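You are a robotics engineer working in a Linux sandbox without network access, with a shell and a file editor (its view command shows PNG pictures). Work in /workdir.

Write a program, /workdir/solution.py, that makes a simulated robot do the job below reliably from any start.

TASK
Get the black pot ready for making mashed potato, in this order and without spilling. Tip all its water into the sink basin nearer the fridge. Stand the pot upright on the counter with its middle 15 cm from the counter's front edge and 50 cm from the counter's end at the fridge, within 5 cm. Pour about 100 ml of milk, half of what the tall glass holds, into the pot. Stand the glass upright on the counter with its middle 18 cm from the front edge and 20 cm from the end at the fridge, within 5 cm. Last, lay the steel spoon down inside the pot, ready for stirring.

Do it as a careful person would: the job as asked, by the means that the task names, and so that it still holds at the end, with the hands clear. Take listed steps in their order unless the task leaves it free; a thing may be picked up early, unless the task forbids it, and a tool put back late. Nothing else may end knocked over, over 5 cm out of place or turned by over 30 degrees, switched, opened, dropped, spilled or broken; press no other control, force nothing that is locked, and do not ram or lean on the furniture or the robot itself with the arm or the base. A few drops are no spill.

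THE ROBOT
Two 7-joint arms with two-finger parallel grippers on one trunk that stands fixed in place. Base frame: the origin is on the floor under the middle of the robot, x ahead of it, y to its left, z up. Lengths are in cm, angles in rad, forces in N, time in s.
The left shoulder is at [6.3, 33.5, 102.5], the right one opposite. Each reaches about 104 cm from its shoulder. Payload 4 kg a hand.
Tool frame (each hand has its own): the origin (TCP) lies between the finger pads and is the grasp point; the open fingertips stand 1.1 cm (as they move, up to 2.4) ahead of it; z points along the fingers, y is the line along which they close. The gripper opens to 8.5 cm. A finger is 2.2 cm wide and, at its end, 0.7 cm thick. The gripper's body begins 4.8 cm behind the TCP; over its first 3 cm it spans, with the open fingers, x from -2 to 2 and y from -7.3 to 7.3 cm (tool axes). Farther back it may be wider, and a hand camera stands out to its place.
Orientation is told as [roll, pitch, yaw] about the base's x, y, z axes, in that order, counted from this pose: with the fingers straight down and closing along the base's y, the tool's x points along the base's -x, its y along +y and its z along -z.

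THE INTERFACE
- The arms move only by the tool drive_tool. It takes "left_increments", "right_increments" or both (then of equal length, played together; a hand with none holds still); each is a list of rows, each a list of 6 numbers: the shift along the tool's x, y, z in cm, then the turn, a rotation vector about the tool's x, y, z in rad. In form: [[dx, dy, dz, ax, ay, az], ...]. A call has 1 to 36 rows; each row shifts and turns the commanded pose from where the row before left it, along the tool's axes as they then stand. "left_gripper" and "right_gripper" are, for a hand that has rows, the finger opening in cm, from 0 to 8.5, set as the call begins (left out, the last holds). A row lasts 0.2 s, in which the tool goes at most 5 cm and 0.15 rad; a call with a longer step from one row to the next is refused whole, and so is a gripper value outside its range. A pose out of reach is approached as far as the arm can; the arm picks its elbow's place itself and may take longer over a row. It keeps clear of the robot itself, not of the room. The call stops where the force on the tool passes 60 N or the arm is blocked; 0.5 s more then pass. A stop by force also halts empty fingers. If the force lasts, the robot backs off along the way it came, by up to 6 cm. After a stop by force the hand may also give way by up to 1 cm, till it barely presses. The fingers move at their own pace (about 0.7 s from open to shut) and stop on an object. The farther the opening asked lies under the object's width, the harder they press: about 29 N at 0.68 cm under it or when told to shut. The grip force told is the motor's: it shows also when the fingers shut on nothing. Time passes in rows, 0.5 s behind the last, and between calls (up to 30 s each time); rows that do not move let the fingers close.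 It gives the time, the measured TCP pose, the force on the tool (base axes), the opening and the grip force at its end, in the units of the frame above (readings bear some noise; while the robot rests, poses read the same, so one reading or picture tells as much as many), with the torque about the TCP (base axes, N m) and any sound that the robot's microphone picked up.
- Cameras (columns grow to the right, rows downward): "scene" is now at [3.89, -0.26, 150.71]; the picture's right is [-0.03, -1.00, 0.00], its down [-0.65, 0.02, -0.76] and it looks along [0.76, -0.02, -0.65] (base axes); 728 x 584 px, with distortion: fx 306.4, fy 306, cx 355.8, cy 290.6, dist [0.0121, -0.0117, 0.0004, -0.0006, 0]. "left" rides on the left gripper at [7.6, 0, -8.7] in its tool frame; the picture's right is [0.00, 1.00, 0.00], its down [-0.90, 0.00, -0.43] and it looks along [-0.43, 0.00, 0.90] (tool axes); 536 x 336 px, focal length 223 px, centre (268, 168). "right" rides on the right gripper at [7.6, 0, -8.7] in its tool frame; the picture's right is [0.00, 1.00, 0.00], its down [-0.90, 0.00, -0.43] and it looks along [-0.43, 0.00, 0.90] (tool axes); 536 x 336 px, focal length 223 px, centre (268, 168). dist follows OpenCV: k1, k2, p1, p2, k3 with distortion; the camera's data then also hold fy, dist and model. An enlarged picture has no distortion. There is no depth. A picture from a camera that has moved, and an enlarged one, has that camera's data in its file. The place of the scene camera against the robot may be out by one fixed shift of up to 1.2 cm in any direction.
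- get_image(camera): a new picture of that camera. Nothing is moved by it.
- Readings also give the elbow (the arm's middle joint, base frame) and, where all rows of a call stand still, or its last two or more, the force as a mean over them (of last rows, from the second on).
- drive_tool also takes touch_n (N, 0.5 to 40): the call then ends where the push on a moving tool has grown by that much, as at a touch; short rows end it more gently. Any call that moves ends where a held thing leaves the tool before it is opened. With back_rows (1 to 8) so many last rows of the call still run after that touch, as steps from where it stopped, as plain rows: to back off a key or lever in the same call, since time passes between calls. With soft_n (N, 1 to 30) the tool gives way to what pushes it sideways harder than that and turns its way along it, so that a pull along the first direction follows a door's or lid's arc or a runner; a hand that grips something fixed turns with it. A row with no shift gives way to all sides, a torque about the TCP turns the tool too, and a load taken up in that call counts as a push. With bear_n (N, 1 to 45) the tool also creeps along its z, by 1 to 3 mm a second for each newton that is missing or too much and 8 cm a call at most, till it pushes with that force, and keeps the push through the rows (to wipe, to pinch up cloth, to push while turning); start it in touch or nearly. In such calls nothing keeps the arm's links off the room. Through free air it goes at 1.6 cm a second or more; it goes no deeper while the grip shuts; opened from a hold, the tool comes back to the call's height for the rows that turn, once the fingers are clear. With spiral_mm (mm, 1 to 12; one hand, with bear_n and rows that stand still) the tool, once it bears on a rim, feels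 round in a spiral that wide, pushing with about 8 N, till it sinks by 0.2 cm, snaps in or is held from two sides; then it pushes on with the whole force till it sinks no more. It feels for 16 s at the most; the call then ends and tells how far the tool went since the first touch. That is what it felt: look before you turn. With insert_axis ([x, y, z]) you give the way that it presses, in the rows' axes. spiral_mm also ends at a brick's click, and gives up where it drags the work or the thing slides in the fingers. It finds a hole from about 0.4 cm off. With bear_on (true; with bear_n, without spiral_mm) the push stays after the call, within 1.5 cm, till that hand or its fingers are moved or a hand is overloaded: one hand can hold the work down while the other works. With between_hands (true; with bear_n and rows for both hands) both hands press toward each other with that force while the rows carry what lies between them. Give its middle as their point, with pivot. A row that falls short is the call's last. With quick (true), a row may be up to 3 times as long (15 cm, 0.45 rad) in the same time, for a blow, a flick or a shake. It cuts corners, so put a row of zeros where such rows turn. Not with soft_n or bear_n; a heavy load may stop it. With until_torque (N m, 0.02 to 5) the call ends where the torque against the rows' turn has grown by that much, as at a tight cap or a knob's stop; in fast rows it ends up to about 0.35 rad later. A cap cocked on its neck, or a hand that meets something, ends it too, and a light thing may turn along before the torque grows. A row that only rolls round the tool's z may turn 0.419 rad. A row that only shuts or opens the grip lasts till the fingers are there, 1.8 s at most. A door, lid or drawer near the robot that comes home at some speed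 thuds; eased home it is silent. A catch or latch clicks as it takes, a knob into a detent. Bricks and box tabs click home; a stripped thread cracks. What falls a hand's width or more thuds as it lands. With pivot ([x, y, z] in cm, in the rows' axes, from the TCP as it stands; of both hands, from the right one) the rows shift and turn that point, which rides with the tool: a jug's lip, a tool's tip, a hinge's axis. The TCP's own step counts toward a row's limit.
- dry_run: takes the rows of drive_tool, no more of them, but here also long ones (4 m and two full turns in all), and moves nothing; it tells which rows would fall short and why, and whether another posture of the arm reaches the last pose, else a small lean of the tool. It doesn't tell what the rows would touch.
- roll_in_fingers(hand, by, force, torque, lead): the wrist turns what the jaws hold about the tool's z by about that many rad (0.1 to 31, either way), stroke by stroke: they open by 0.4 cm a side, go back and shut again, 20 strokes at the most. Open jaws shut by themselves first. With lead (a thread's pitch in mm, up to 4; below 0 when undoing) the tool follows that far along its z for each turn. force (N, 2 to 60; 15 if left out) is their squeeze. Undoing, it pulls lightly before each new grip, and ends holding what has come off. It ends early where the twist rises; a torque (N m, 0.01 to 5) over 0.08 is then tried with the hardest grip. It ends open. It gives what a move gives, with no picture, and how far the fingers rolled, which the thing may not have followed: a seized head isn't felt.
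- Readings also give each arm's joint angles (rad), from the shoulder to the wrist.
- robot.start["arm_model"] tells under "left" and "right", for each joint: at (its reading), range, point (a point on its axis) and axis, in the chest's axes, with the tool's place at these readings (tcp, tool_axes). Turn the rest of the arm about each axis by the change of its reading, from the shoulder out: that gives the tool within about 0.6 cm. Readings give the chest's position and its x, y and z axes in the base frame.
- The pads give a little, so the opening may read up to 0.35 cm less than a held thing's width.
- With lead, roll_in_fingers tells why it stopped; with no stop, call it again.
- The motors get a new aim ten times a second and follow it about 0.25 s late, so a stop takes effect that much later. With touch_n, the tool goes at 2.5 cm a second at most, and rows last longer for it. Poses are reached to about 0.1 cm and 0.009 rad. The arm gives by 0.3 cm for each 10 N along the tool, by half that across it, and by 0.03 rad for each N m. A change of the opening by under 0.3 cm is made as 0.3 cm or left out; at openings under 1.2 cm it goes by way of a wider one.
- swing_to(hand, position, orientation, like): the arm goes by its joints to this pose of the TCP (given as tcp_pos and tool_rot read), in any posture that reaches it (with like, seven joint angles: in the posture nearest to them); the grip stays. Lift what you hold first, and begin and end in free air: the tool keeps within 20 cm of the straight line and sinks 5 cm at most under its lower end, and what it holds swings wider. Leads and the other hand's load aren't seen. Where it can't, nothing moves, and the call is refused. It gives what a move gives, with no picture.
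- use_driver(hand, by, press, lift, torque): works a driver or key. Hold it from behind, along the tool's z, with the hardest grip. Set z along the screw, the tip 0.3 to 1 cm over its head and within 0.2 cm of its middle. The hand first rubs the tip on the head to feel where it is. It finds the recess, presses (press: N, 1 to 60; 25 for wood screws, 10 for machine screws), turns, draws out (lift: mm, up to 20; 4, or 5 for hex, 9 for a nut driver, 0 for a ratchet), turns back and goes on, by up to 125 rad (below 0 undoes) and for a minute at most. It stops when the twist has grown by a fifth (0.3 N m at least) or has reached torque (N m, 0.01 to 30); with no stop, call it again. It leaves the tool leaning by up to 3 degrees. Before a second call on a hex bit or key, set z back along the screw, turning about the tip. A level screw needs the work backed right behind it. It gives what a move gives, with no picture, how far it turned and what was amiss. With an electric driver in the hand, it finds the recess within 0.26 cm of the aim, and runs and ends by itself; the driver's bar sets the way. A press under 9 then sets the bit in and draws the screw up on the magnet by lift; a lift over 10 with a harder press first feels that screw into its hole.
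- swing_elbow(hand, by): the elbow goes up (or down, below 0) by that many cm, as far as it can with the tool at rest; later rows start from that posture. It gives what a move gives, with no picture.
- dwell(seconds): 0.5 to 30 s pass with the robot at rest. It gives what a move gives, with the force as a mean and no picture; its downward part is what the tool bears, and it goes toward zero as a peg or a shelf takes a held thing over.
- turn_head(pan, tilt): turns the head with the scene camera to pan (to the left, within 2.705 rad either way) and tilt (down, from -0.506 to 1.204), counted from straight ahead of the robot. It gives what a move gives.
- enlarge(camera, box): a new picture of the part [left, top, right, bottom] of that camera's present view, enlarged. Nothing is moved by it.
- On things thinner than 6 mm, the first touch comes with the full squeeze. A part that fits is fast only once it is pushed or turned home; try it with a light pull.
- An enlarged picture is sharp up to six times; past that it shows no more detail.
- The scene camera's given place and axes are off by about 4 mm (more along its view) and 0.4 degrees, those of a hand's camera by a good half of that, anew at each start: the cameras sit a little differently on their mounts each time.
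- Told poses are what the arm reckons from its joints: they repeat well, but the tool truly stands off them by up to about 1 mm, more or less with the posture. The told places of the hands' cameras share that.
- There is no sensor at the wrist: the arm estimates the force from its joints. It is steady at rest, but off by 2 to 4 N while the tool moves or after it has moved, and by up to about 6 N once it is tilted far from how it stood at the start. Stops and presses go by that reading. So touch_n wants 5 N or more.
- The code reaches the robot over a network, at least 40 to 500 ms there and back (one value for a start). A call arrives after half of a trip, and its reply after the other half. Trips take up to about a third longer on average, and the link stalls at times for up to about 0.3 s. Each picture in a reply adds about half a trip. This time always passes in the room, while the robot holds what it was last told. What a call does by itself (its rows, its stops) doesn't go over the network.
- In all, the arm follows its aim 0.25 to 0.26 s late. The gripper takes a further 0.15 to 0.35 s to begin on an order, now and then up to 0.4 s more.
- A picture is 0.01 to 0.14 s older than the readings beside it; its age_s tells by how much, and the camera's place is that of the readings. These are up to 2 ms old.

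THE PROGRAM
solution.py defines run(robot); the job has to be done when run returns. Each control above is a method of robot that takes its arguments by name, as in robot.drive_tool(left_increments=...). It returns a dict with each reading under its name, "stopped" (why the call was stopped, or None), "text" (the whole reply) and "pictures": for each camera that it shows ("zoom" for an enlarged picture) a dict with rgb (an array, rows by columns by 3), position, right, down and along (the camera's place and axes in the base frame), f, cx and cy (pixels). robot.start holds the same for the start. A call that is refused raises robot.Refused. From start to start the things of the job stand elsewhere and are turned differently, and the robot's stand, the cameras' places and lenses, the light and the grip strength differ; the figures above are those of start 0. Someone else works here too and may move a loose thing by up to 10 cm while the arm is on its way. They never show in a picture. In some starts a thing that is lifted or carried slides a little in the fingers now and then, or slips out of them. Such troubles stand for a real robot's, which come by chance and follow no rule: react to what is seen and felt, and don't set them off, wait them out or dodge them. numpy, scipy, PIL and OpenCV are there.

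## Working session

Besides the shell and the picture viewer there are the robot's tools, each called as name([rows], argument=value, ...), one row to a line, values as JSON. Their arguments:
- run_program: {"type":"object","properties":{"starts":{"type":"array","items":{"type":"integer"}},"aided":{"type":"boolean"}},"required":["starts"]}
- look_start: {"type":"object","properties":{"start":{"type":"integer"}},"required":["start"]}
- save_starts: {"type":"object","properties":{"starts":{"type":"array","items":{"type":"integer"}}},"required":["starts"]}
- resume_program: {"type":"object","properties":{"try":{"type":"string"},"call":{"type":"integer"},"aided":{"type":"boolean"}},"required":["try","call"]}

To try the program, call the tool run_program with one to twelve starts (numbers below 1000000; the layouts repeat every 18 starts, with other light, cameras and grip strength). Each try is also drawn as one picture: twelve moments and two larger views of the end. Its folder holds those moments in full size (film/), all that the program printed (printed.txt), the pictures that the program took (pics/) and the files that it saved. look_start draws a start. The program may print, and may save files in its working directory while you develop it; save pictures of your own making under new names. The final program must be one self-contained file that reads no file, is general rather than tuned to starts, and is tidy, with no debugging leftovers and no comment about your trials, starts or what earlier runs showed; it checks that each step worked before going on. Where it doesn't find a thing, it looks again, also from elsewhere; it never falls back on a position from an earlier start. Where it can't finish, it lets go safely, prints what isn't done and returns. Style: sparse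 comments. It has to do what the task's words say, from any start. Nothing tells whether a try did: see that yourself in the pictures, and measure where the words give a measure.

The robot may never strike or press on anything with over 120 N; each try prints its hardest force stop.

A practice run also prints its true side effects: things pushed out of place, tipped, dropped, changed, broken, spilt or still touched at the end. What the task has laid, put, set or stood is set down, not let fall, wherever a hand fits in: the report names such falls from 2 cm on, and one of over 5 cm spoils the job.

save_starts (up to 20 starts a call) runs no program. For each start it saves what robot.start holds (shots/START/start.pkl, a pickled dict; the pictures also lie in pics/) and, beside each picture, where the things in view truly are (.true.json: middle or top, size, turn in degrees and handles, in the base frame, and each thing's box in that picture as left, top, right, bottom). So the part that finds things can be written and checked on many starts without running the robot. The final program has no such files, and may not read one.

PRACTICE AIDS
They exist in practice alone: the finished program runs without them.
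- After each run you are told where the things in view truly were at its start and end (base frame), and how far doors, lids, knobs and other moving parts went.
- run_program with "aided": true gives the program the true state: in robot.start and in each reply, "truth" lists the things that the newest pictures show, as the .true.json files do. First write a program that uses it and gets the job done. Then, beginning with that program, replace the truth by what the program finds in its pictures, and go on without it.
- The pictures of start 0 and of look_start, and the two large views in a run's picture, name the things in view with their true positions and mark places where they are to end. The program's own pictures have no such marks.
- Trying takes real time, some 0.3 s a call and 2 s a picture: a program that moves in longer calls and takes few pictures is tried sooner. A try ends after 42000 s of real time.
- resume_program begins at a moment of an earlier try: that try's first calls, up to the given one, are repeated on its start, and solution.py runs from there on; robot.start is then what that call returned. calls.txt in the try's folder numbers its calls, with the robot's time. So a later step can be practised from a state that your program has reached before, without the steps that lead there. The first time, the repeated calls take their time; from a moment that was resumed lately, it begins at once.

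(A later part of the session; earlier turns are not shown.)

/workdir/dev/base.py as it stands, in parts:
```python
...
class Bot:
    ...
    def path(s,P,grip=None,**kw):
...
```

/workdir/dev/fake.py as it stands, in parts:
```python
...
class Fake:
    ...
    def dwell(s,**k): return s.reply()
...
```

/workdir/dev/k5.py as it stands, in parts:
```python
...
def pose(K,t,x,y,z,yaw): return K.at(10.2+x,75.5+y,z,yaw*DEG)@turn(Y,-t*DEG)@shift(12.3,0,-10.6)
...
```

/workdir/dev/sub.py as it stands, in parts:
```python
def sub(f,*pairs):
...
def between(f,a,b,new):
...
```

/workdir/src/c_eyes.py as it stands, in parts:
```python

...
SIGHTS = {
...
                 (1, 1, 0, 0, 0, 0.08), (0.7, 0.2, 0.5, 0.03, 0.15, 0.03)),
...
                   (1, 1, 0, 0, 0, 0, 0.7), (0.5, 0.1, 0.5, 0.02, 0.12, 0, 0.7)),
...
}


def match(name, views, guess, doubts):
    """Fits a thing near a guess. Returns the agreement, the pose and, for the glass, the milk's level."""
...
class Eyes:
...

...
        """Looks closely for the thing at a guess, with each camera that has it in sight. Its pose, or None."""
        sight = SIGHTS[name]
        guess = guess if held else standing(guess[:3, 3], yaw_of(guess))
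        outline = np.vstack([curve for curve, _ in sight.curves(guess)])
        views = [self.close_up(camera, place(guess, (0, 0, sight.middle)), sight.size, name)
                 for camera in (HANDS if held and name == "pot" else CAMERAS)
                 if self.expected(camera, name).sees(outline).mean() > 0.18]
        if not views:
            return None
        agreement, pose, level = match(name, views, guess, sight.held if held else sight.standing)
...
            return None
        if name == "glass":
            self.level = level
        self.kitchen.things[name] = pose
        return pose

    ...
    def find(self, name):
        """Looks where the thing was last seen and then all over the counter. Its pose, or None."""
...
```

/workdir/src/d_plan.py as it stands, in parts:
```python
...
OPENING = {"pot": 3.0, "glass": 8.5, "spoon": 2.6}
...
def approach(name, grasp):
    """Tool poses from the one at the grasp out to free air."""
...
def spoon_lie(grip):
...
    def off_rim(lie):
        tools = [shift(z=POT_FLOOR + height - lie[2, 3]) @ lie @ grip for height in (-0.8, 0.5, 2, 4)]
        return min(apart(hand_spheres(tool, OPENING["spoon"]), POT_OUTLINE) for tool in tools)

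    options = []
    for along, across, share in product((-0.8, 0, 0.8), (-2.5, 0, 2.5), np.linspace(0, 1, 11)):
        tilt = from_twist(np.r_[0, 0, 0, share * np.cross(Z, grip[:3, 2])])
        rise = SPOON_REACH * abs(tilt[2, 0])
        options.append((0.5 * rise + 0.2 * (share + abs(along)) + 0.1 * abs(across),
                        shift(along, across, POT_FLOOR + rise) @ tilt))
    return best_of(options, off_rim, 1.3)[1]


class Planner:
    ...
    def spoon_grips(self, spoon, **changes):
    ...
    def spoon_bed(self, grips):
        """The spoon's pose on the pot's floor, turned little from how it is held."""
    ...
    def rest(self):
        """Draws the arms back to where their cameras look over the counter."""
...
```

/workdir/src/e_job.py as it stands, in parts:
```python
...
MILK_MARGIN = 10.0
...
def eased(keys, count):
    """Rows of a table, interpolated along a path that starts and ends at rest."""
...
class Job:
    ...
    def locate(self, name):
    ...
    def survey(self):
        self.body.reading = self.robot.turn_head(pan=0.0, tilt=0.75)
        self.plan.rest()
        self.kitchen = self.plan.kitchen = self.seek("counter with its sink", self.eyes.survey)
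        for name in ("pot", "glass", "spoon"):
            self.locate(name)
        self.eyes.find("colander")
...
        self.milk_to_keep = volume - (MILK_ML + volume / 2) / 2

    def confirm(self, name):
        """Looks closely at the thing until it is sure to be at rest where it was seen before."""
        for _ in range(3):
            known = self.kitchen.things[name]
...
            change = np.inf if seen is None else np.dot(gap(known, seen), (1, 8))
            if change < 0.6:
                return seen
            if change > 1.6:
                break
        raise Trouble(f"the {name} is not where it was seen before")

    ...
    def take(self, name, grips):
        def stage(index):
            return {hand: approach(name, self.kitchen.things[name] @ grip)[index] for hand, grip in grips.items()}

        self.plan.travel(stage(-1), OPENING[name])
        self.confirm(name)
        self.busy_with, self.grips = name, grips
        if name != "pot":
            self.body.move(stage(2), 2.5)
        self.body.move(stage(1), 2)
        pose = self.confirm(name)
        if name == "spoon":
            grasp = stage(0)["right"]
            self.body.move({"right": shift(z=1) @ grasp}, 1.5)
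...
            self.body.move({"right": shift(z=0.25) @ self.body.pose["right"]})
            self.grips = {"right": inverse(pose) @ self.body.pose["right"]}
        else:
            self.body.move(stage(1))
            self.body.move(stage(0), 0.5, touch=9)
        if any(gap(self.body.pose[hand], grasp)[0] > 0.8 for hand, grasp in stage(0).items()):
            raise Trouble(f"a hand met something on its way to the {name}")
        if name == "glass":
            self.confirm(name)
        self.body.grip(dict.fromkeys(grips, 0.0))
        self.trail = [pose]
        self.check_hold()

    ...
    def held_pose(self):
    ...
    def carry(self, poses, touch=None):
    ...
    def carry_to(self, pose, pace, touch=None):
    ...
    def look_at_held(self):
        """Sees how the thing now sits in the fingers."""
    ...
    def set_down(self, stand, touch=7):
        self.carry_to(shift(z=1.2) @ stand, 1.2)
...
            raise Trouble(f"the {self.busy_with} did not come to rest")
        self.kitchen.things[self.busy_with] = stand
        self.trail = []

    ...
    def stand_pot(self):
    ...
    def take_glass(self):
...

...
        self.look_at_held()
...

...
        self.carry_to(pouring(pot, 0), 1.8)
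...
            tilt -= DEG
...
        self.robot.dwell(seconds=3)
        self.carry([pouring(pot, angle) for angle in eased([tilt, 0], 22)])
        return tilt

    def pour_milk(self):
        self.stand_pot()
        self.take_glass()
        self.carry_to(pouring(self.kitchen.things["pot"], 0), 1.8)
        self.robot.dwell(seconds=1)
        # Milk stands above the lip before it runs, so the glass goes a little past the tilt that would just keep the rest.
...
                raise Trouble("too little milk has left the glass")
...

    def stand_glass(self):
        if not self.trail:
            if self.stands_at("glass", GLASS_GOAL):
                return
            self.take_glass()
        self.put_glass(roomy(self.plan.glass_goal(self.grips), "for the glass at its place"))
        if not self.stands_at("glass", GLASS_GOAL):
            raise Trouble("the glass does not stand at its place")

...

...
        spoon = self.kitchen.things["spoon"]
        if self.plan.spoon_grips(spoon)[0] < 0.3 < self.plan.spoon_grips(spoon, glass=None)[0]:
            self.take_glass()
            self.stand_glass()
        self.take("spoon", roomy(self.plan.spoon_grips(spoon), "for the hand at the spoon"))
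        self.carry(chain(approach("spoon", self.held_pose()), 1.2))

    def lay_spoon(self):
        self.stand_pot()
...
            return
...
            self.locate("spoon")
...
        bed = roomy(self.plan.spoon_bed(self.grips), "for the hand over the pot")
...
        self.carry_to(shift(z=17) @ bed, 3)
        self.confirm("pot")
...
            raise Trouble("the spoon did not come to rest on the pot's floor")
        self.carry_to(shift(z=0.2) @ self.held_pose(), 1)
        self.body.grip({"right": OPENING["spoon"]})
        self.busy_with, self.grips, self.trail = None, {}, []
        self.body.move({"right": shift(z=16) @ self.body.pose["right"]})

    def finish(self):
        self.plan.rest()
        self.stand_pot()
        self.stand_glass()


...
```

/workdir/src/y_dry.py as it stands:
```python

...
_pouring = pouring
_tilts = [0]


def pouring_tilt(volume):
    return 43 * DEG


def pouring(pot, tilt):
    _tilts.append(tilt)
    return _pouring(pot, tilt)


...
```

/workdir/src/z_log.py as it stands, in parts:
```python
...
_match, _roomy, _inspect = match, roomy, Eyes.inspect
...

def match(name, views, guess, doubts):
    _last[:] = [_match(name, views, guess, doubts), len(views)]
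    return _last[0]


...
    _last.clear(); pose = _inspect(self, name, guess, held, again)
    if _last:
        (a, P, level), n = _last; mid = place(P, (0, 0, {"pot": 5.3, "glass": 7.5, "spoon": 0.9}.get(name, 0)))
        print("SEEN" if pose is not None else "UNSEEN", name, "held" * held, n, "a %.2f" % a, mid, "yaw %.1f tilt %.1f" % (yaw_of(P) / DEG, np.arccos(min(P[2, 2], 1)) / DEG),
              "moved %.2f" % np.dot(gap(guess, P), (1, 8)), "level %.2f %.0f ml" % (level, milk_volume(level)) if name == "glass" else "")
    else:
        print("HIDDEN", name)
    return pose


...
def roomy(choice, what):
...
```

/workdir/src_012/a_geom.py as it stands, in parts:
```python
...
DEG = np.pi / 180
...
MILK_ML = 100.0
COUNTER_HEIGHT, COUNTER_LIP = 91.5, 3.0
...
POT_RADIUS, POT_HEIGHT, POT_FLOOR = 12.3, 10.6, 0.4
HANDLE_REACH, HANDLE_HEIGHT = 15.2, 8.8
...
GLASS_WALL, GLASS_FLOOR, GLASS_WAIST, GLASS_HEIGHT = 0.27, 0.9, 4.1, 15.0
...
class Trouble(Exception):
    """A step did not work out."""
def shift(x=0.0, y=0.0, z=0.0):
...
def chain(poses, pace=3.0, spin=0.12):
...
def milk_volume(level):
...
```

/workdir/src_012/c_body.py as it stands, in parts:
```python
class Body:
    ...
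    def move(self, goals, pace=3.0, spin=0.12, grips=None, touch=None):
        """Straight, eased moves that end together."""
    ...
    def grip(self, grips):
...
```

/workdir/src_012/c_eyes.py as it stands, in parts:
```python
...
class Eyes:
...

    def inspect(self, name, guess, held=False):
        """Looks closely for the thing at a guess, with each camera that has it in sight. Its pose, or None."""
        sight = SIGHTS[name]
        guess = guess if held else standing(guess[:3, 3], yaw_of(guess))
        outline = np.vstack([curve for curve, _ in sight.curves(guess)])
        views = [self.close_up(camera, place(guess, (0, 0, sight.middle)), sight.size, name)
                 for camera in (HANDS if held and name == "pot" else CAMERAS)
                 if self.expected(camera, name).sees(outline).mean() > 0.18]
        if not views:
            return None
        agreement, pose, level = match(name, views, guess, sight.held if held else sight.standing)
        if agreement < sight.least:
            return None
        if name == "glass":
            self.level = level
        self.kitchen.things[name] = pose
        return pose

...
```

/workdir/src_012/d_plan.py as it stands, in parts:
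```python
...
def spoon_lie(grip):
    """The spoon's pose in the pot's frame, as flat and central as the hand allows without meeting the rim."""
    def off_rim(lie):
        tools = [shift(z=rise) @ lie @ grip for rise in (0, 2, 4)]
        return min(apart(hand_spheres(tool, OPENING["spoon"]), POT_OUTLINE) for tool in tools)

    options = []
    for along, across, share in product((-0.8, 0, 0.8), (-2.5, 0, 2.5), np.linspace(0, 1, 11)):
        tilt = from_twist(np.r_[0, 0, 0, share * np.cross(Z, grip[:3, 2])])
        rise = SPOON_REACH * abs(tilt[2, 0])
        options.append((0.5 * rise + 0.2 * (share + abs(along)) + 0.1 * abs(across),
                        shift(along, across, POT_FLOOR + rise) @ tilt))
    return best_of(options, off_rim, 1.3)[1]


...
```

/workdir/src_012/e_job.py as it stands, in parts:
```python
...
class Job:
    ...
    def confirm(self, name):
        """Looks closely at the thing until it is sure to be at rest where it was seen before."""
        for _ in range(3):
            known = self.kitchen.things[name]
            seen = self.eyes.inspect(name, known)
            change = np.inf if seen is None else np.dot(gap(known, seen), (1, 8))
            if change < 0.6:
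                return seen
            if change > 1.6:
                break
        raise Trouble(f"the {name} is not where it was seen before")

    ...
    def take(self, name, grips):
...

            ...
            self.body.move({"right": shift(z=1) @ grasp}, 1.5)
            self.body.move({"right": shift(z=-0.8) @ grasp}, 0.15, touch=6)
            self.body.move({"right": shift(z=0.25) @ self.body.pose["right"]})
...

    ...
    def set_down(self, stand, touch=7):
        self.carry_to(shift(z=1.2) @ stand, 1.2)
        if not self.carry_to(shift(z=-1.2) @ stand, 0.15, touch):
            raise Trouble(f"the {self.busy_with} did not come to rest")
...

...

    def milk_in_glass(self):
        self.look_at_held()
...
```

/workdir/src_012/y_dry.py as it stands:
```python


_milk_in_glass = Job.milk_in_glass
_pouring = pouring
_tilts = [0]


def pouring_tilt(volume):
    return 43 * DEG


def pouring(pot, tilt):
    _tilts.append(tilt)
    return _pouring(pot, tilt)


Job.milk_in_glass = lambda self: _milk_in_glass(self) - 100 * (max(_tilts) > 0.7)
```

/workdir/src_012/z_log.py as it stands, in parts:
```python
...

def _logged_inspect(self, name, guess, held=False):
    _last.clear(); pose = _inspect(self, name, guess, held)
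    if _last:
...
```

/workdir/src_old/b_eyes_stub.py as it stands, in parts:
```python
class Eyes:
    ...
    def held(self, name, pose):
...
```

```bash
cd /workdir && diff -rq src src_012; python - <<'E'
import sys; sys.path.insert(0,'dev')
from sub import *
sub('src/d_plan.py',('''    """The spoon's pose in the pot's frame, as flat and central as the hand allows without meeting the rim."""
''','''    """The pose in which the spoon meets the pot's floor, as flat and central as keeps the hand off the rim."""
'''),('''        tools = [shift(z=rise) @ lie @ grip for rise in (0, 2, 4)]
''','''        tools = [shift(z=POT_FLOOR + height - lie[2, 3]) @ lie @ grip for height in (-0.8, 0.5, 2, 4)]
'''))
between('src/c_eyes.py','# How each thing is looked at','def match(','''# How each thing is looked at: its curves, the heights of its middle and its grip, its size, the agreements from which
# it counts as found and as still there, and the doubts about its shift, turn and milk as it stands and as it is held.
Sight = namedtuple("Sight", "curves middle grip size found still standing held")
SIGHTS = {
    "pot": Sight(pot_curves, 7, HANDLE_HEIGHT, 19, 0.25, 0.25,
                 (1, 1, 0, 0, 0, 0.08), (0.7, 0.2, 0.5, 0.03, 0.15, 0.03)),
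    "glass": Sight(glass_curves, 7.5, GLASS_WAIST, 10, 0.55, 0.55,
                   (1, 1, 0, 0, 0, 0, 0.7), (0.5, 0.1, 0.5, 0.02, 0.12, 0, 0.7)),
    "spoon": Sight(spoon_curves, 1, 0, 12, 0.44, 0.35, (1, 0.5, 0, 0, 0, 0.08), None),
    "colander": Sight(colander_curves, 8, 0, 17, 0.3, 0.3, (2, 2, 0, 0, 0, 0), None),
}


''')
sub('src/c_eyes.py',('def inspect(self, name, guess, held=False):','def inspect(self, name, guess, held=False, again=False):'),
('if agreement < sight.least:','if agreement < (sight.still if again else sight.found):'))
sub('src/z_log.py',('def _logged_inspect(self, name, guess, held=False):','def _logged_inspect(self, name, guess, held=False, again=False):'),('_inspect(self, name, guess, held)','_inspect(self, name, guess, held, again)'))
sub('src/e_job.py',('seen = self.eyes.inspect(name, known)','seen = self.eyes.inspect(name, known, again=True)'),
('''        self.eyes.find("colander")
''','''        self.eyes.find("colander")
        volume = milk_volume(self.eyes.level)
        self.milk_to_keep = volume - (MILK_ML + volume / 2) / 2
'''),
('''            self.body.move({"right": shift(z=-0.8) @ grasp}, 0.15, touch=6)''','''            self.body.move({"right": shift(z=-1) @ grasp}, 0.15, touch=6)'''),
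('''if not self.carry_to(shift(z=-1.2) @ stand, 0.15, touch):''','''if not self.carry_to(shift(z=-2) @ stand, 0.15, touch):'''))
between('src/e_job.py','    def milk_in_glass(self):','    def stand_glass(self):','''    def milk_to_pour(self):
        self.look_at_held()
        return milk_volume(self.eyes.level) - self.milk_to_keep

    def tip_glass(self, tilt):
        """Tips the glass over the pot and back, less far if it slides in the fingers. Returns the tilt it had."""
        pot, width = self.confirm("pot"), self.body.width("left")
        brimming = tilt - 14 * DEG
        self.carry_to(pouring(pot, 0), 1.8)
        self.carry([pouring(pot, angle) for angle in eased([0, brimming], 18)])
        if abs(self.body.width("left") - width) > 0.1:
            tilt -= DEG
        self.carry([pouring(pot, angle) for angle in eased([brimming, tilt], 22)])
        self.robot.dwell(seconds=3)
        self.carry([pouring(pot, angle) for angle in eased([tilt, 0], 22)])
        return tilt

    def pour_milk(self):
        self.stand_pot()
        self.take_glass()
        self.carry_to(pouring(self.kitchen.things["pot"], 0), 1.8)
        self.robot.dwell(seconds=1)
        # Milk stands above the lip before it runs, so the glass goes a little past the tilt that would just keep the rest.
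        tilt = pouring_tilt(self.milk_to_keep) + 2.2 * DEG
        steepest = tilt + 5 * DEG
        missing = self.milk_to_pour()
        while missing > MILK_MARGIN:
            if tilt > steepest:
                raise Trouble("too little milk has left the glass")
            tilt = self.tip_glass(tilt)
            missing = self.milk_to_pour()
            tilt += np.clip((missing - MILK_MARGIN) / 12, 0.3, 1.5) * DEG
        if missing < -2 * MILK_MARGIN:
            print(f"About {-missing:.0f} ml too much milk has left the glass.")

''')
between('src/e_job.py','    def lay_spoon(self):','    def finish(self):','''    def take_spoon(self):
        spoon = self.kitchen.things["spoon"]
        if self.plan.spoon_grips(spoon)[0] < 0.3 < self.plan.spoon_grips(spoon, glass=None)[0]:
            self.take_glass()
            self.stand_glass()
        self.take("spoon", roomy(self.plan.spoon_grips(spoon), "for the hand at the spoon"))
        self.carry(chain(approach("spoon", self.held_pose()), 1.2))

    def lay_spoon(self):
        self.stand_pot()
        seen = self.eyes.find("spoon")
        if np.linalg.norm((self.kitchen.things["spoon"] - self.kitchen.things["pot"])[:2, 3]) < POT_RADIUS / 2:
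            print("The spoon has slipped from the fingers into the pot.")
            return
        if seen is None:
            self.locate("spoon")
        self.take_spoon()
        bed = roomy(self.plan.spoon_bed(self.grips), "for the hand over the pot")
        # A slanted spoon turns flat in the fingers without a felt push, so the hand may sink until its tips touch.
        lowest = shift(z=COUNTER_HEIGHT + POT_FLOOR + 0.6 - (bed @ self.grips["right"])[2, 3]) @ bed
        self.carry_to(shift(z=17) @ bed, 3)
        self.confirm("pot")
        touched = self.carry_to(shift(z=1.2) @ bed, 0.5, touch=10) or self.carry_to(lowest, 0.2, touch=6)
        if not touched or self.held_pose()[2, 3] > bed[2, 3] + 2:
            raise Trouble("the spoon did not come to rest on the pot's floor")
        self.carry_to(shift(z=0.2) @ self.held_pose(), 1)
        self.body.grip({"right": OPENING["spoon"]})
        self.busy_with, self.grips, self.trail = None, {}, []
        self.body.move({"right": shift(z=16) @ self.body.pose["right"]})

''')
open('src/y_dry.py','w').write('''

_milk_to_pour = Job.milk_to_pour
_pouring = pouring
_tilts = [0]


def pouring_tilt(volume):
    return 43 * DEG


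def pouring(pot, tilt):
    _tilts.append(tilt)
    return _pouring(pot, tilt)


Job.milk_to_pour = lambda self: _milk_to_pour(self) - 110 * (max(_tilts) > 0.7)
''')
E
bash dev/build.sh; cat dev/fake.py
```

```text
1390 solution.py
"""Kinematic stand-in for the robot, with truth only."""
import sys,pickle,io,contextlib; sys.path.insert(0,'/workdir/dev'); sys.path.insert(0,'/workdir')
import lay
import types,time
S=types.ModuleType('S')
for p in('a_geom','b_vision','c_body','c_eyes','d_plan','e_job'): exec(compile(open(f'/workdir/src/{p}.py').read(),f'/workdir/src/{p}.py','exec'),S.__dict__)
globals().update({k:v for k,v in S.__dict__.items() if not k.startswith('__')})
class Eyes:
    def __init__(s,body): s.f=body.robot; s.level=8.0
    def survey(s): s.kitchen=Kitchen(s.f.K.counter,s.f.K.basin); return s.kitchen
    def find(s,name): P=s.f.K.things[name]; s.kitchen.things[name]=P=standing(P[:3,3],yaw_of(P)); return P
    def inspect(s,name,guess,held=False):
        if s.f.poured: s.level=5.3
        if s.f.mv and s.f.mv[0]==name: s.f.nudge()
        P=guess if held else make_pose(s.find(name)[:3,3],guess[:3,:3]); s.kitchen.things[name]=P; return P
S.Eyes=Eyes
def roomy(choice,what,plain=S.roomy):
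    print(''.join(w[0] for w in what.split() if w not in('for','the')),'%.1f'%choice[0],'(%.0fs)'%(time.process_time()-Fake.cpu)); return plain(choice,what)
S.roomy=roomy
class Fake:
    class Refused(Exception): pass
    def __init__(s,n):
        s.start=pickle.load(open(f'/workdir/shots/{n}/start.pkl','rb')); s.K,s.A=lay.layout(n); s.T=lay.truth(n)
        s.q={h:s.A[h].home.copy() for h in HANDS}; s.cmd={h:s.A[h].forward(s.q[h])[0] for h in HANDS}; s.w=dict.fromkeys(HANDS,8.5); s.held={}; s.t=0; s.poured=False; s.worst=[]; s.n=0
        s.start['truth']=s.truth()
    def nudge(s):
        name,*a=s.mv; s.mv=None; K=s.K; P=K.things[name]
        if len(a)>1: K.things[name]=shift(float(a[0]),float(a[1]))@P@turn(Z,float((a+[0])[2])*DEG); return
        rng=np.random.default_rng(int(a[0])); sp={'pot':POT_OUTLINE,'glass':BULK['glass'],'spoon':np.array([[x,0,1,r] for x,_,r,_,_ in SHAPES['spoon']])}[name]
        while True:
            d=rng.uniform(4,10)*turn(Z,rng.uniform(0,7))[:2,0]; Q=shift(*d)@P@turn(Z,rng.uniform(-.3,.3)); x,y=K.spot(Q)
            if K.clearance(moved(Q,sp),**{name:None})>1 and x>dict(pot=9,glass=4,spoon=4)[name] and 3<y<65 and (name!='spoon' or place(inverse(K.counter)@Q,sp[:,:3])[:,:2].min()>0): break
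        print(d,K.spot(Q),int(yaw_of(Q)/DEG)); K.things[name]=Q
    def truth(s):
        out=[s.T['sink counter']]
        for n,m in(('pot','black pot'),('glass','tall glass'),('spoon','spoon')):
            P=s.K.things[n]; out.append(dict(name=m,centre=P[:3,3].tolist(),yaw=yaw_of(P)/DEG-(180 if n=='pot' else 0),foot_top_z=[P[2,3],0]))
        return out
    def reply(s,stop=None,cam=None):
        d={'t':s.t,'stopped':stop,'text':'','truth':s.truth()}; s.n+=1; Fake.cpu=time.process_time(); s.poured|=s.K.things['glass'][2,2]<.3
        for h in HANDS:
            P,pts,_=s.A[h].forward(s.q[h]); d[h+'_tcp_pos']=P[:3,3]; d[h+'_tool_rot']=Rotation.from_matrix(P[:3,:3]@np.diag([-1,1,-1])).as_euler('xyz'); d[h+'_joint angles']=s.q[h]; d[h+'_gripper_width']=s.w[h]; d[h+'_elbow']=pts[3]
        if cam: d['pictures']={cam:s.start['pictures'][cam]}
        return d
    def get_image(s,camera): return s.reply(cam=camera)
    def enlarge(s,**k): return s.reply()
    def turn_head(s,**k): return s.reply()
    def dwell(s,**k): return s.reply()
    def swing_to(s,hand,position,orientation,like):
        print(' sw',hand[0],np.abs(s.q[hand]-like).max()); s.q[hand]=np.array(like); s.cmd[hand]=s.A[hand].forward(s.q[hand])[0]; return s.reply()
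    def swing_elbow(s,hand,by):
        a=s.A[hand]
        for i in range(60):
            q=s.q[hand].copy(); q[2]-=np.clip(q[2],-.1,.1); s.q[hand]=a.track(s.cmd[hand],q)
        return s.reply()
    def drive_tool(s,**k):
        stop=None
        if k.get('touch_n'):
            h=[h for h in HANDS if h+'_increments' in k][0]; P=s.cmd[h]
            for i,r in enumerate(k[h+'_increments']):
                P=P@from_twist(np.array(r))
                if (h in s.held and place(P@s.held[h][1],[[9.45,0,0],[-9.45,0,0]] if s.held[h][0]=='spoon' else [[0,0,0]])[:,2].min()<91.5) or (h not in s.held and P[2,3]<93.95):
                    stop='as much as was asked'; k={a:(b[:i+1] if 'incr' in a else b) for a,b in k.items()}; break
        for h in HANDS:
            g=k.get(h+'_gripper')
            if g is not None:
                s.held.pop(h,None); s.w[h]=g
                if g==0:
                    p=s.cmd[h][:3,3]; T=s.K.things
                    n='pot' if abs(p[2]-100.3)<1 else 'glass' if abs(s.cmd[h][2,2])<.5 else 'spoon'
                    s.held[h]=(n,inverse(s.cmd[h])@T[n]); s.w[h]=dict(pot=1.46,glass=6.1,spoon=.6)[n]
            for r in k.get(h+'_increments',[]):
                r=np.array(r); assert np.linalg.norm(r[:3])<=5 and np.linalg.norm(r[3:])<=.15,(s.n,r)
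                s.cmd[h]=s.cmd[h]@from_twist(r); q=s.A[h].track(s.cmd[h],s.q[h])
                if q is None: print('   UNREACHED',s.n,h); continue
                s.q[h]=q
                if h in s.held: s.K.things[s.held[h][0]]=s.cmd[h]@s.held[h][1]
                s.worst.append((s.K.clearance(s.A[h].spheres(q)),s.n,h,s.A[h].slack(q),
                    apart(np.vstack([hand_spheres(s.cmd[h],s.w[h]),s.A[h].spheres(q)]),moved(s.K.things['pot'],POT_OUTLINE)) if h in s.held and s.held[h][0]!='pot' else 9))
        return s.reply(stop)
if __name__=='__main__':
  for arg in sys.argv[1:]:
    n,*mv=arg.split(':'); print('== layout',arg); f=Fake(int(n))
    f.mv=mv; S.ATTEMPTS=2
    try: S.run(f)
    except Trouble as e: print('TROUBLE',f.n,e)
    print('arm %.1f'%min(f.worst)[0],'slack %.2f'%min(w[3] for w in f.worst),"rim %.1f %.1f"%tuple(min(w[4] for w in f.worst if w[2]==h) for h in HANDS),f.K.spot(f.K.things['pot']),f.K.spot(f.K.things['glass']))
```

```bash
cd /workdir && python - <<'E'
import sys; sys.path.insert(0,'dev')
from sub import *
between('src/e_job.py','        steepest = tilt + 5 * DEG','        if missing < -2','''        missing = self.milk_to_pour()
        for _ in range(5):
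            if missing > MILK_MARGIN:
                tilt = self.tip_glass(tilt)
                missing = self.milk_to_pour()
                tilt += np.clip((missing - MILK_MARGIN) / 12, 0.2, 1.5) * DEG
        if missing > MILK_MARGIN:
            raise Trouble("too little milk has left the glass")
''')
sub('dev/fake.py',('def inspect(s,name,guess,held=False):','def inspect(s,name,guess,held=False,again=False):'))
E
bash dev/fk.sh 2>&1 | cut -c1-220 | tail -20; bash dev/build.sh y_dry.py z_log.py
```

```text
layout 0|hap 3.3|paip 2.5 (2s)| sw l 0.42| sw r 0.40|ahag 2.4| sw l 2.45|gaip 2.8| sw l 2.45|has 2.8|hop 3.1|Done.|arm 3.3 slack 0.19 rim 1.0 2.3 [13.4 51.3] [18. 20.]|
layout 1|hap 3.3|paip 2.6 (1s)|ahag 2.6| sw l 2.46|gaip 3.5| sw l 2.45|has 3.5|hop 3.0|Done.|arm 4.1 slack 0.16 rim 1.0 1.8 [13.4 50. ] [18. 20.]|
layout 2|hap 3.3|paip 2.4 (2s)| sw l 0.44|ahag 2.4| sw l 2.45|gaip 3.7| sw l 2.46|has 3.7|hop 2.9|Done.|arm 4.4 slack 0.18 rim 1.0 2.2 [13.4 51.3] [18. 20.]|
layout 3|hap 2.1|paip 1.3 (3s)| sw r 0.76|ahag 1.3| sw l 2.61|gaip 2.5| sw l 2.44|has 2.5|hop 3.7|Done.|arm 2.8 slack 0.18 rim 1.0 2.3 [13.4 50. ] [18. 20.]|
layout 4|hap 3.3|paip 2.7|ahag 2.7| sw l 2.55|gaip 2.3| sw l 2.46|has 2.8|hop 3.5|Done.|arm 4.1 slack 0.10 rim 1.0 3.3 [13.4 50. ] [18. 20.]|
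layout 5| sw r 0.46|hap 3.3|paip 3.4 (1s)|ahag 3.7| sw l 2.49|gaip 2.8| sw l 2.45|has 2.8|hop 3.7|Done.|arm 4.4 slack 0.18 rim 1.0 1.7 [13.4 50. ] [18. 20.]|
layout 6|hap 3.3|paip 0.2|ahag 4.1| sw r 2.59|tsga 2.7 (1s)| sw r 2.42|ahag 1.8| sw l 2.57|gaip 2.3| sw l 2.46|has 2.8|hop 2.0|Done.|arm 3.1 slack 0.08 rim 1.0 1.4 [13.4 50. ] [18. 20.]|
layout 7|hap 3.3|paip 2.6|ahag 2.9| sw l 2.49|gaip 2.2| sw l 2.46|has 2.2|hop 3.6| sw r 0.47|Done.|arm 2.2 slack 0.16 rim 1.0 2.2 [13.4 50. ] [18. 20.]|
layout 8|hap 3.3|paip 1.2 (3s)|ahag 1.2| sw l 2.50|gaip 3.2| sw l 2.45|has 3.2|hop 3.0|Done.|arm 4.4 slack 0.18 rim 1.0 3.3 [13.4 52.6] [18. 20.]|
layout 9|hap 3.3|paip 2.5|ahag 2.5| sw l 2.56|gaip 2.8| sw l 2.46|has 2.8|hop 3.2|Done.|arm 3.5 slack 0.18 rim 1.0 2.3 [13.4 50. ] [18. 20.]|
layout 10|hap 3.3|paip 4.3|ahag 4.9| sw l 2.46|gaip 2.9| sw l 2.45|has 2.9|hop 1.9|Done.|arm 3.6 slack 0.16 rim 1.0 1.4 [13.4 50. ] [18. 20.]|
layout 11|hap 3.3|paip 2.5 (1s)|ahag 2.7| sw l 2.52|gaip 3.0| sw l 2.46|has 3.0|hop 3.9|Done.|arm 4.4 slack 0.18 rim 1.0 3.4 [13.4 51.3] [18. 20.]|
layout 12|hap 3.3|paip 2.7 (2s)| sw l 0.42| sw r 0.40|ahag 2.7| sw l 2.45|gaip 3.5| sw l 2.45|has 3.5|hop 3.2|Done.|arm 4.4 slack 0.08 rim 1.0 2.3 [13.4 51.3] [18. 20.]|
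layout 13|hap 3.3|paip 2.6 (2s)| sw l 0.43| sw r 0.56|ahag 2.6| sw l 2.45|gaip 3.0| sw l 2.45|has 3.9|hop 3.2|Done.|arm 4.4 slack 0.18 rim 1.0 2.2 [13.4 51.3] [18. 20.]|
layout 14| sw r 0.59|hap 3.3|paip 2.4 (3s)|ahag 3.1| sw l 2.43|gaip 2.6 (4s)| sw l 2.45|has 2.6 (2s)|hop 3.2|Done.|arm 3.9 slack 0.17 rim 1.0 1.6 [13.4 52.6] [16.2 20. ]|
layout 15|hap 2.9|paip 1.5 (3s)|ahag 1.9| sw l 2.41|gaip 2.0| sw l 2.44|has 2.0 (1s)|hop 2.9|Done.|arm 1.8 slack 0.19 rim 1.0 3.0 [13.4 52.6] [18. 20.]|
layout 16|hap 3.3|paip 2.5|ahag 2.5| sw l 2.58|gaip 3.1| sw l 2.46|has 3.1|hop 3.1|Done.|arm 4.4 slack 0.18 rim 1.0 2.7 [13.4 50. ] [18. 20.]|
layout 17|hap 3.3|paip 4.2|ahag 4.2| sw l 2.54|gaip 3.5| sw l 2.46|has 3.7|hop 2.9|Done.|arm 4.4 slack 0.16 rim 1.0 1.7 [13.4 50. ] [18. 20.]|
1475 solution.py
```

run_program(starts=[1022,1024,100,104,106,95,99,101,102,107,96,118], aided=true)

```text
start 1022: the program ran to its end; ended at 265 s after 187 calls; force stops 0; side effects: none; picture: runs/013_start1022/film.png
truly, at the start (base frame, cm): black pot middle [50.6, 4.5, 96.8], turned -163.0 degrees; far sink bowl middle [69.3, 41.8, 83.0], turned 180.0 degrees; sink counter middle [70.1, 54.9, 94.6], turned 180.0 degrees; tall glass middle [50.5, -26.2, 99.0], turned 22.0 degrees; spoon middle [67.0, -34.3, 92.4], turned 86.0 degrees; dishwasher program dial middle [39.5, -15.0, 79.5], turned to 0.0 degrees (shut 0.0, open 240.0)
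truly, at the end (base frame, cm): black pot middle [50.7, -0.8, 96.8], turned -162.0 degrees; far sink bowl middle [69.3, 41.8, 83.0], turned 180.0 degrees; sink counter middle [70.1, 54.9, 94.6], turned 180.0 degrees; tall glass middle [53.1, -33.0, 99.0], turned 23.0 degrees; counter beside the fridge top [57.0, -31.0, 91.5], turned 180.0 degrees; spoon middle [50.4, -1.8, 92.8], turned 120.0 degrees; pink dishcloth middle [41.7, 54.7, 92.8], its own corners [[45.3, 59.4, 92.2], [44.8, 59.7, 92.6], [43.4, 61.2, 92.6], [45.3, 59.6, 93.7]], 28% lying open
truly, parts that move: dishwasher program dial turns from 0 (shut) to 240 (open) degrees: 0 at the start, 0 to 0 on the way, 0 at the end; dishwasher power button slides from 0 (shut) to 2 (open) mm: -0 at the start, -0 to -0 on the way, -0 at the end; dishwasher start button slides from 0 (shut) to 2 (open) mm: -0 at the start, -0 to -0 on the way, -0 at the end; tap spout turns from -60 (shut) to 60 (open) degrees: 14 at the start, 14 to 14 on the way, 14 at the end; tap lever turns from 0 (shut) to 70 (open) degrees: 0 at the start, 0 to 0 on the way, 0 at the end; soap pump slides from 0 (shut) to 13 (open) mm: -0 at the start, -0 to -0 on the way, -0 at the end
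225, 471, 405]
SEEN pot  3 a 0.60 [50.83 -0.46 96.8 ] yaw 17.9 tilt 0.0 moved 0.36 
185 enlarge left [340, 17, 453, 88]
186 enlarge right [217, 104, 356, 191]
187 enlarge scene [450, 258, 565, 351]
SEEN glass  3 a 0.83 [ 53.39 -32.96  99.  ] yaw -20.1 tilt 0.0 moved 0.03 level 8.10 205 ml
Done.
                                                                                                                                                                                                                                                                                                                                                                                                                                                                                                                                                                                                                                                                                                                                                                                                                                                                                                                                                                                                                                                                                                                                                                                                                                                                                                                                                                                                                                                                                                                                                                                                                                                                                                                                                                                                                                                                                                                                                                                                                                                                                                                                                                                        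                                                                                                end

start 1024: the program ran to its end; ended at 255 s after 162 calls; force stops 0; side effects: none; picture: runs/013_start1024/film.png
truly, at the start (base frame, cm): black pot middle [50.6, 4.5, 96.8], turned -163.0 degrees; far sink bowl middle [69.3, 41.8, 83.0], turned 180.0 degrees; sink counter middle [70.1, 54.9, 94.6], turned 180.0 degrees; tall glass middle [65.1, -29.1, 99.0], turned -35.0 degrees; counter beside the fridge top [57.0, -31.0, 91.5], turned 180.0 degrees; spoon middle [53.0, -50.5, 92.4], turned 7.0 degrees; dishwasher program dial middle [39.5, -15.0, 79.5], turned to 0.0 degrees (shut 0.0, open 240.0)
truly, at the end (base frame, cm): black pot middle [50.3, -2.9, 96.8], turned 168.0 degrees; far sink bowl middle [69.3, 41.8, 83.0], turned 180.0 degrees; sink counter middle [70.1, 54.9, 94.6], turned 180.0 degrees; tall glass middle [55.6, -32.9, 99.0], turned -49.0 degrees; counter beside the fridge top [57.0, -31.0, 91.5], turned 180.0 degrees; spoon middle [49.9, -3.4, 92.8], turned 47.0 degrees; pink dishcloth middle [41.7, 54.7, 92.8], its own corners [[45.3, 59.4, 92.2], [44.8, 59.7, 92.6], [43.4, 61.2, 92.6], [45.3, 59.6, 93.7]], 28% lying open
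truly, parts that move: dishwasher program dial turns from 0 (shut) to 240 (open) degrees: 0 at the start, 0 to 0 on the way, 0 at the end; dishwasher power button slides from 0 (shut) to 2 (open) mm: -0 at the start, -0 to -0 on the way, -0 at the end; dishwasher start button slides from 0 (shut) to 2 (open) mm: -0 at the start, -0 to -0 on the way, -0 at the end; tap spout turns from -60 (shut) to 60 (open) degrees: 14 at the start, 14 to 14 on the way, 14 at the end; tap lever turns from 0 (shut) to 70 (open) degrees: 0 at the start, 0 to 0 on the way, 0 at the end; soap pump slides from 0 (shut) to 13 (open) mm: -0 at the start, -0 to -0 on the way, -0 at the end
232, 480, 414]
SEEN pot  3 a 0.69 [50.24 -2.54 96.8 ] yaw -12.3 tilt 0.0 moved 0.36 
160 enlarge left [333, 16, 444, 86]
161 enlarge right [220, 97, 356, 183]
162 enlarge scene [448, 258, 562, 349]
SEEN glass  3 a 0.84 [ 55.71 -32.65  99.  ] yaw -15.7 tilt 0.0 moved 0.03 level 8.07 203 ml
Done.
                                                                                                                                                                                                                                                                                                                                                                                                                                                                                                                                                                                                                                                                                                                                                                                                                                                                                                                                                                                                                                                                                                                                                                                                                                                                                                                                                                                                                                                                                    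                                                                                                                                                                                                                                                                                                                                                                                                                                                                                                                                                                                                                                                                                                                                                                                                    end

start 100: the program ran to its end; ended at 273 s after 186 calls; force stops 0; side effects: none; picture: runs/013_start100/film.png
truly, at the start (base frame, cm): black pot middle [55.6, 4.5, 96.8], turned -163.0 degrees; far sink bowl middle [74.2, 41.8, 83.0], turned -180.0 degrees; sink counter middle [75.1, 54.9, 94.6], turned -180.0 degrees; tall glass middle [51.0, -30.1, 99.0], turned 45.0 degrees; counter beside the fridge top [62.0, -31.0, 91.5], turned -180.0 degrees; spoon middle [57.9, -47.8, 92.4], turned 13.0 degrees
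truly, at the end (base frame, cm): black pot middle [55.2, -3.2, 96.8], turned -168.0 degrees; far sink bowl middle [74.2, 41.8, 83.0], turned -180.0 degrees; sink counter middle [75.1, 54.9, 94.6], turned -180.0 degrees; tall glass middle [60.7, -32.9, 99.0], turned 53.0 degrees; counter beside the fridge top [62.0, -31.0, 91.5], turned -180.0 degrees; spoon middle [54.0, -2.4, 92.8], turned -18.0 degrees; pink dishcloth middle [46.7, 54.7, 92.8], its own corners [[50.3, 59.5, 92.2], [49.7, 59.7, 92.6], [48.3, 61.3, 92.6], [50.3, 59.6, 93.7]], 28% lying open
truly, parts that move: dishwasher program dial turns from 0 (shut) to 240 (open) degrees: 0 at the start, 0 to 0 on the way, 0 at the end; dishwasher start button slides from 0 (shut) to 2 (open) mm: -0 at the start, -0 to -0 on the way, -0 at the end; tap spout turns from -60 (shut) to 60 (open) degrees: 14 at the start, 14 to 14 on the way, 14 at the end; tap lever turns from 0 (shut) to 70 (open) degrees: 0 at the start, 0 to 0 on the way, 0 at the end; soap pump slides from 0 (shut) to 13 (open) mm: -0 at the start, -0 to -0 on the way, -0 at the end; dishwasher power button slides from 0 (shut) to 2 (open) mm: -0 at the start, -0 to -0 on the way, -0 at the end
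, 225, 462, 376]
SEEN pot  3 a 0.70 [55.01 -2.86 96.8 ] yaw 12.3 tilt 0.0 moved 0.43 
184 enlarge left [320, 6, 429, 74]
185 enlarge right [229, 82, 360, 164]
186 enlarge scene [432, 246, 527, 322]
SEEN glass  3 a 0.82 [ 60.95 -32.7   99.  ] yaw -15.7 tilt 0.0 moved 0.07 level 8.05 203 ml
Done.
                                                                                                                                                                                                                                                                                                                                                                                                                                                                                                                                                                                                                                                                                                                                                                                                                                                                                                                                                                                                                                                                                                                                                                                                                                                                                                                                                                                                                                                                                                                                                                                                                                                                                                                                                                                                                                                                                                                                                                                                                                                                                                                                                                                        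                                                                                                end

start 104: the program ran to its end; ended at 269 s after 184 calls; force stops 0; side effects: none; picture: runs/013_start104/film.png
truly, at the start (base frame, cm): black pot middle [50.6, 4.5, 96.8], turned -163.0 degrees; far sink bowl middle [69.3, 41.8, 83.0], turned 180.0 degrees; sink counter middle [70.1, 54.9, 94.6], turned 180.0 degrees; tall glass middle [50.5, -26.2, 99.0], turned 22.0 degrees; spoon middle [67.0, -34.3, 92.4], turned 86.0 degrees; dishwasher program dial middle [39.5, -15.0, 79.5], turned to 0.0 degrees (shut 0.0, open 240.0); dishwasher power button middle [40.4, -9.0, 78.9], slid to -0.0 (shut 0.0, open 0.2)
truly, at the end (base frame, cm): black pot middle [50.5, -0.5, 96.8], turned -162.0 degrees; far sink bowl middle [69.3, 41.8, 83.0], turned 180.0 degrees; sink counter middle [70.1, 54.9, 94.6], turned 180.0 degrees; tall glass middle [52.1, -33.3, 99.1], turned 64.0 degrees; counter beside the fridge top [57.0, -31.0, 91.5], turned 180.0 degrees; spoon middle [50.6, -1.2, 92.8], turned 106.0 degrees; pink dishcloth middle [41.7, 54.7, 92.8], its own corners [[45.3, 59.4, 92.2], [44.8, 59.7, 92.6], [43.4, 61.2, 92.6], [45.3, 59.6, 93.7]], 28% lying open
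truly, parts that move: dishwasher program dial turns from 0 (shut) to 240 (open) degrees: 0 at the start, 0 to 0 on the way, 0 at the end; dishwasher power button slides from 0 (shut) to 2 (open) mm: -0 at the start, -0 to -0 on the way, -0 at the end; dishwasher start button slides from 0 (shut) to 2 (open) mm: -0 at the start, -0 to -0 on the way, -0 at the end; tap spout turns from -60 (shut) to 60 (open) degrees: 14 at the start, 14 to 14 on the way, 14 at the end; tap lever turns from 0 (shut) to 70 (open) degrees: 0 at the start, 0 to 0 on the way, 0 at the end; soap pump slides from 0 (shut) to 13 (open) mm: -0 at the start, -0 to -0 on the way, -0 at the end
ss [52.2, -33.4, 99.1] 63.0 1
183 enlarge right [216, 109, 355, 195]
   TRUE tall glass [52.2, -33.4, 99.1] 64.0 1
184 enlarge scene [462, 259, 587, 360]
   TRUE tall glass [52.1, -33.2, 99.1] 64.0 1
SEEN glass  3 a 0.56 [ 52.35 -33.14  99.  ] yaw 0.0 tilt 0.0 moved 0.34 level 8.07 203 ml
Done.
                                                                                                                                                                                                                                                                                                                                                                                                                                                                                                                                                                                                                                                                                                                                                                                                                                                                                                                                                                                                                                                                                                                                                                                                                                                                                                                                                                                                                                                                                    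                                                                                                                                                                                                                                                                                                                                                                                                                                                                                                                                                                                                                                                                                                                                                                                                    end

start 106: the program ran to its end; ended at 893 s after 724 calls; force stops 0; side effects: spoon was dropped, not set down; spoon was let fall 7 cm into its place; picture: runs/013_start106/film.png
truly, at the start (base frame, cm): black pot middle [50.6, 4.5, 96.8], turned -163.0 degrees; far sink bowl middle [69.3, 41.8, 83.0], turned 180.0 degrees; sink counter middle [70.1, 54.9, 94.6], turned 180.0 degrees; tall glass middle [65.1, -29.1, 99.0], turned -35.0 degrees; counter beside the fridge top [57.0, -31.0, 91.5], turned 180.0 degrees; spoon middle [53.0, -50.5, 92.4], turned 7.0 degrees; dishwasher program dial middle [39.5, -15.0, 79.5], turned to 0.0 degrees (shut 0.0, open 240.0)
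truly, at the end (base frame, cm): black pot middle [50.5, -3.2, 96.8], turned 168.0 degrees; far sink bowl middle [69.3, 41.8, 83.0], turned 180.0 degrees; sink counter middle [70.1, 54.9, 94.6], turned 180.0 degrees; tall glass middle [55.4, -32.8, 99.0], turned -49.0 degrees; counter beside the fridge top [57.0, -31.0, 91.5], turned 180.0 degrees; spoon middle [50.3, -50.3, 92.4], turned 10.0 degrees; pink dishcloth middle [41.7, 54.7, 92.8], its own corners [[45.3, 59.4, 92.2], [44.8, 59.7, 92.6], [43.4, 61.2, 92.6], [45.3, 59.6, 93.7]], 28% lying open
truly, parts that move: dishwasher program dial turns from 0 (shut) to 240 (open) degrees: 0 at the start, 0 to 0 on the way, 0 at the end; dishwasher power button slides from 0 (shut) to 2 (open) mm: -0 at the start, -0 to -0 on the way, -0 at the end; dishwasher start button slides from 0 (shut) to 2 (open) mm: -0 at the start, -0 to -0 on the way, -0 at the end; tap spout turns from -60 (shut) to 60 (open) degrees: 14 at the start, 14 to 14 on the way, 14 at the end; tap lever turns from 0 (shut) to 70 (open) degrees: 0 at the start, 0 to 0 on the way, 0 at the end; soap pump slides from 0 (shut) to 13 (open) mm: -0 at the start, -0 to -0 on the way, -0 at the end
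.45 
724 drive_tool t 892.4 rt 2914 14 
      r [29.96, -37.08, 132.78] F [1.0, 1.9, -3.0] w 8.48 0.1 q [-0.41, -0.5, 0.34, 1.61, -0.58, 1.56, 0.96]
Trouble while trying to lay the spoon in the pot: the spoon was not found
Not done: lay the spoon in the pot; clear the hands and check the result
                                                                                                                                                                                                                                                                                                                                                                                                                                                                                                                                                                                                                                                                                                                                                                                                                                                                                                                                                                                                                                                                                                                                                                                                                                                                                                                                                                                                                                                                                                                                                                                                                                                                                                                                                                                                                                                                                                                                                                                                                                                                                                                                                                                        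                                                                                                end

start 95: the program ran to its end; ended at 280 s after 186 calls; force stops 0; side effects: none; picture: runs/013_start95/film.png
truly, at the start (base frame, cm): black pot middle [50.6, 4.5, 96.8], turned -163.0 degrees; far sink bowl middle [69.2, 41.8, 83.0], turned -180.0 degrees; sink counter middle [70.1, 54.9, 94.6], turned -180.0 degrees; tall glass middle [45.1, -28.2, 99.0], turned -42.0 degrees; counter beside the fridge top [57.0, -31.0, 91.5], turned -180.0 degrees; spoon middle [50.5, -49.5, 92.4], turned -179.0 degrees; dishwasher program dial middle [39.5, -15.0, 79.5], turned to 0.0 degrees (shut 0.0, open 240.0)
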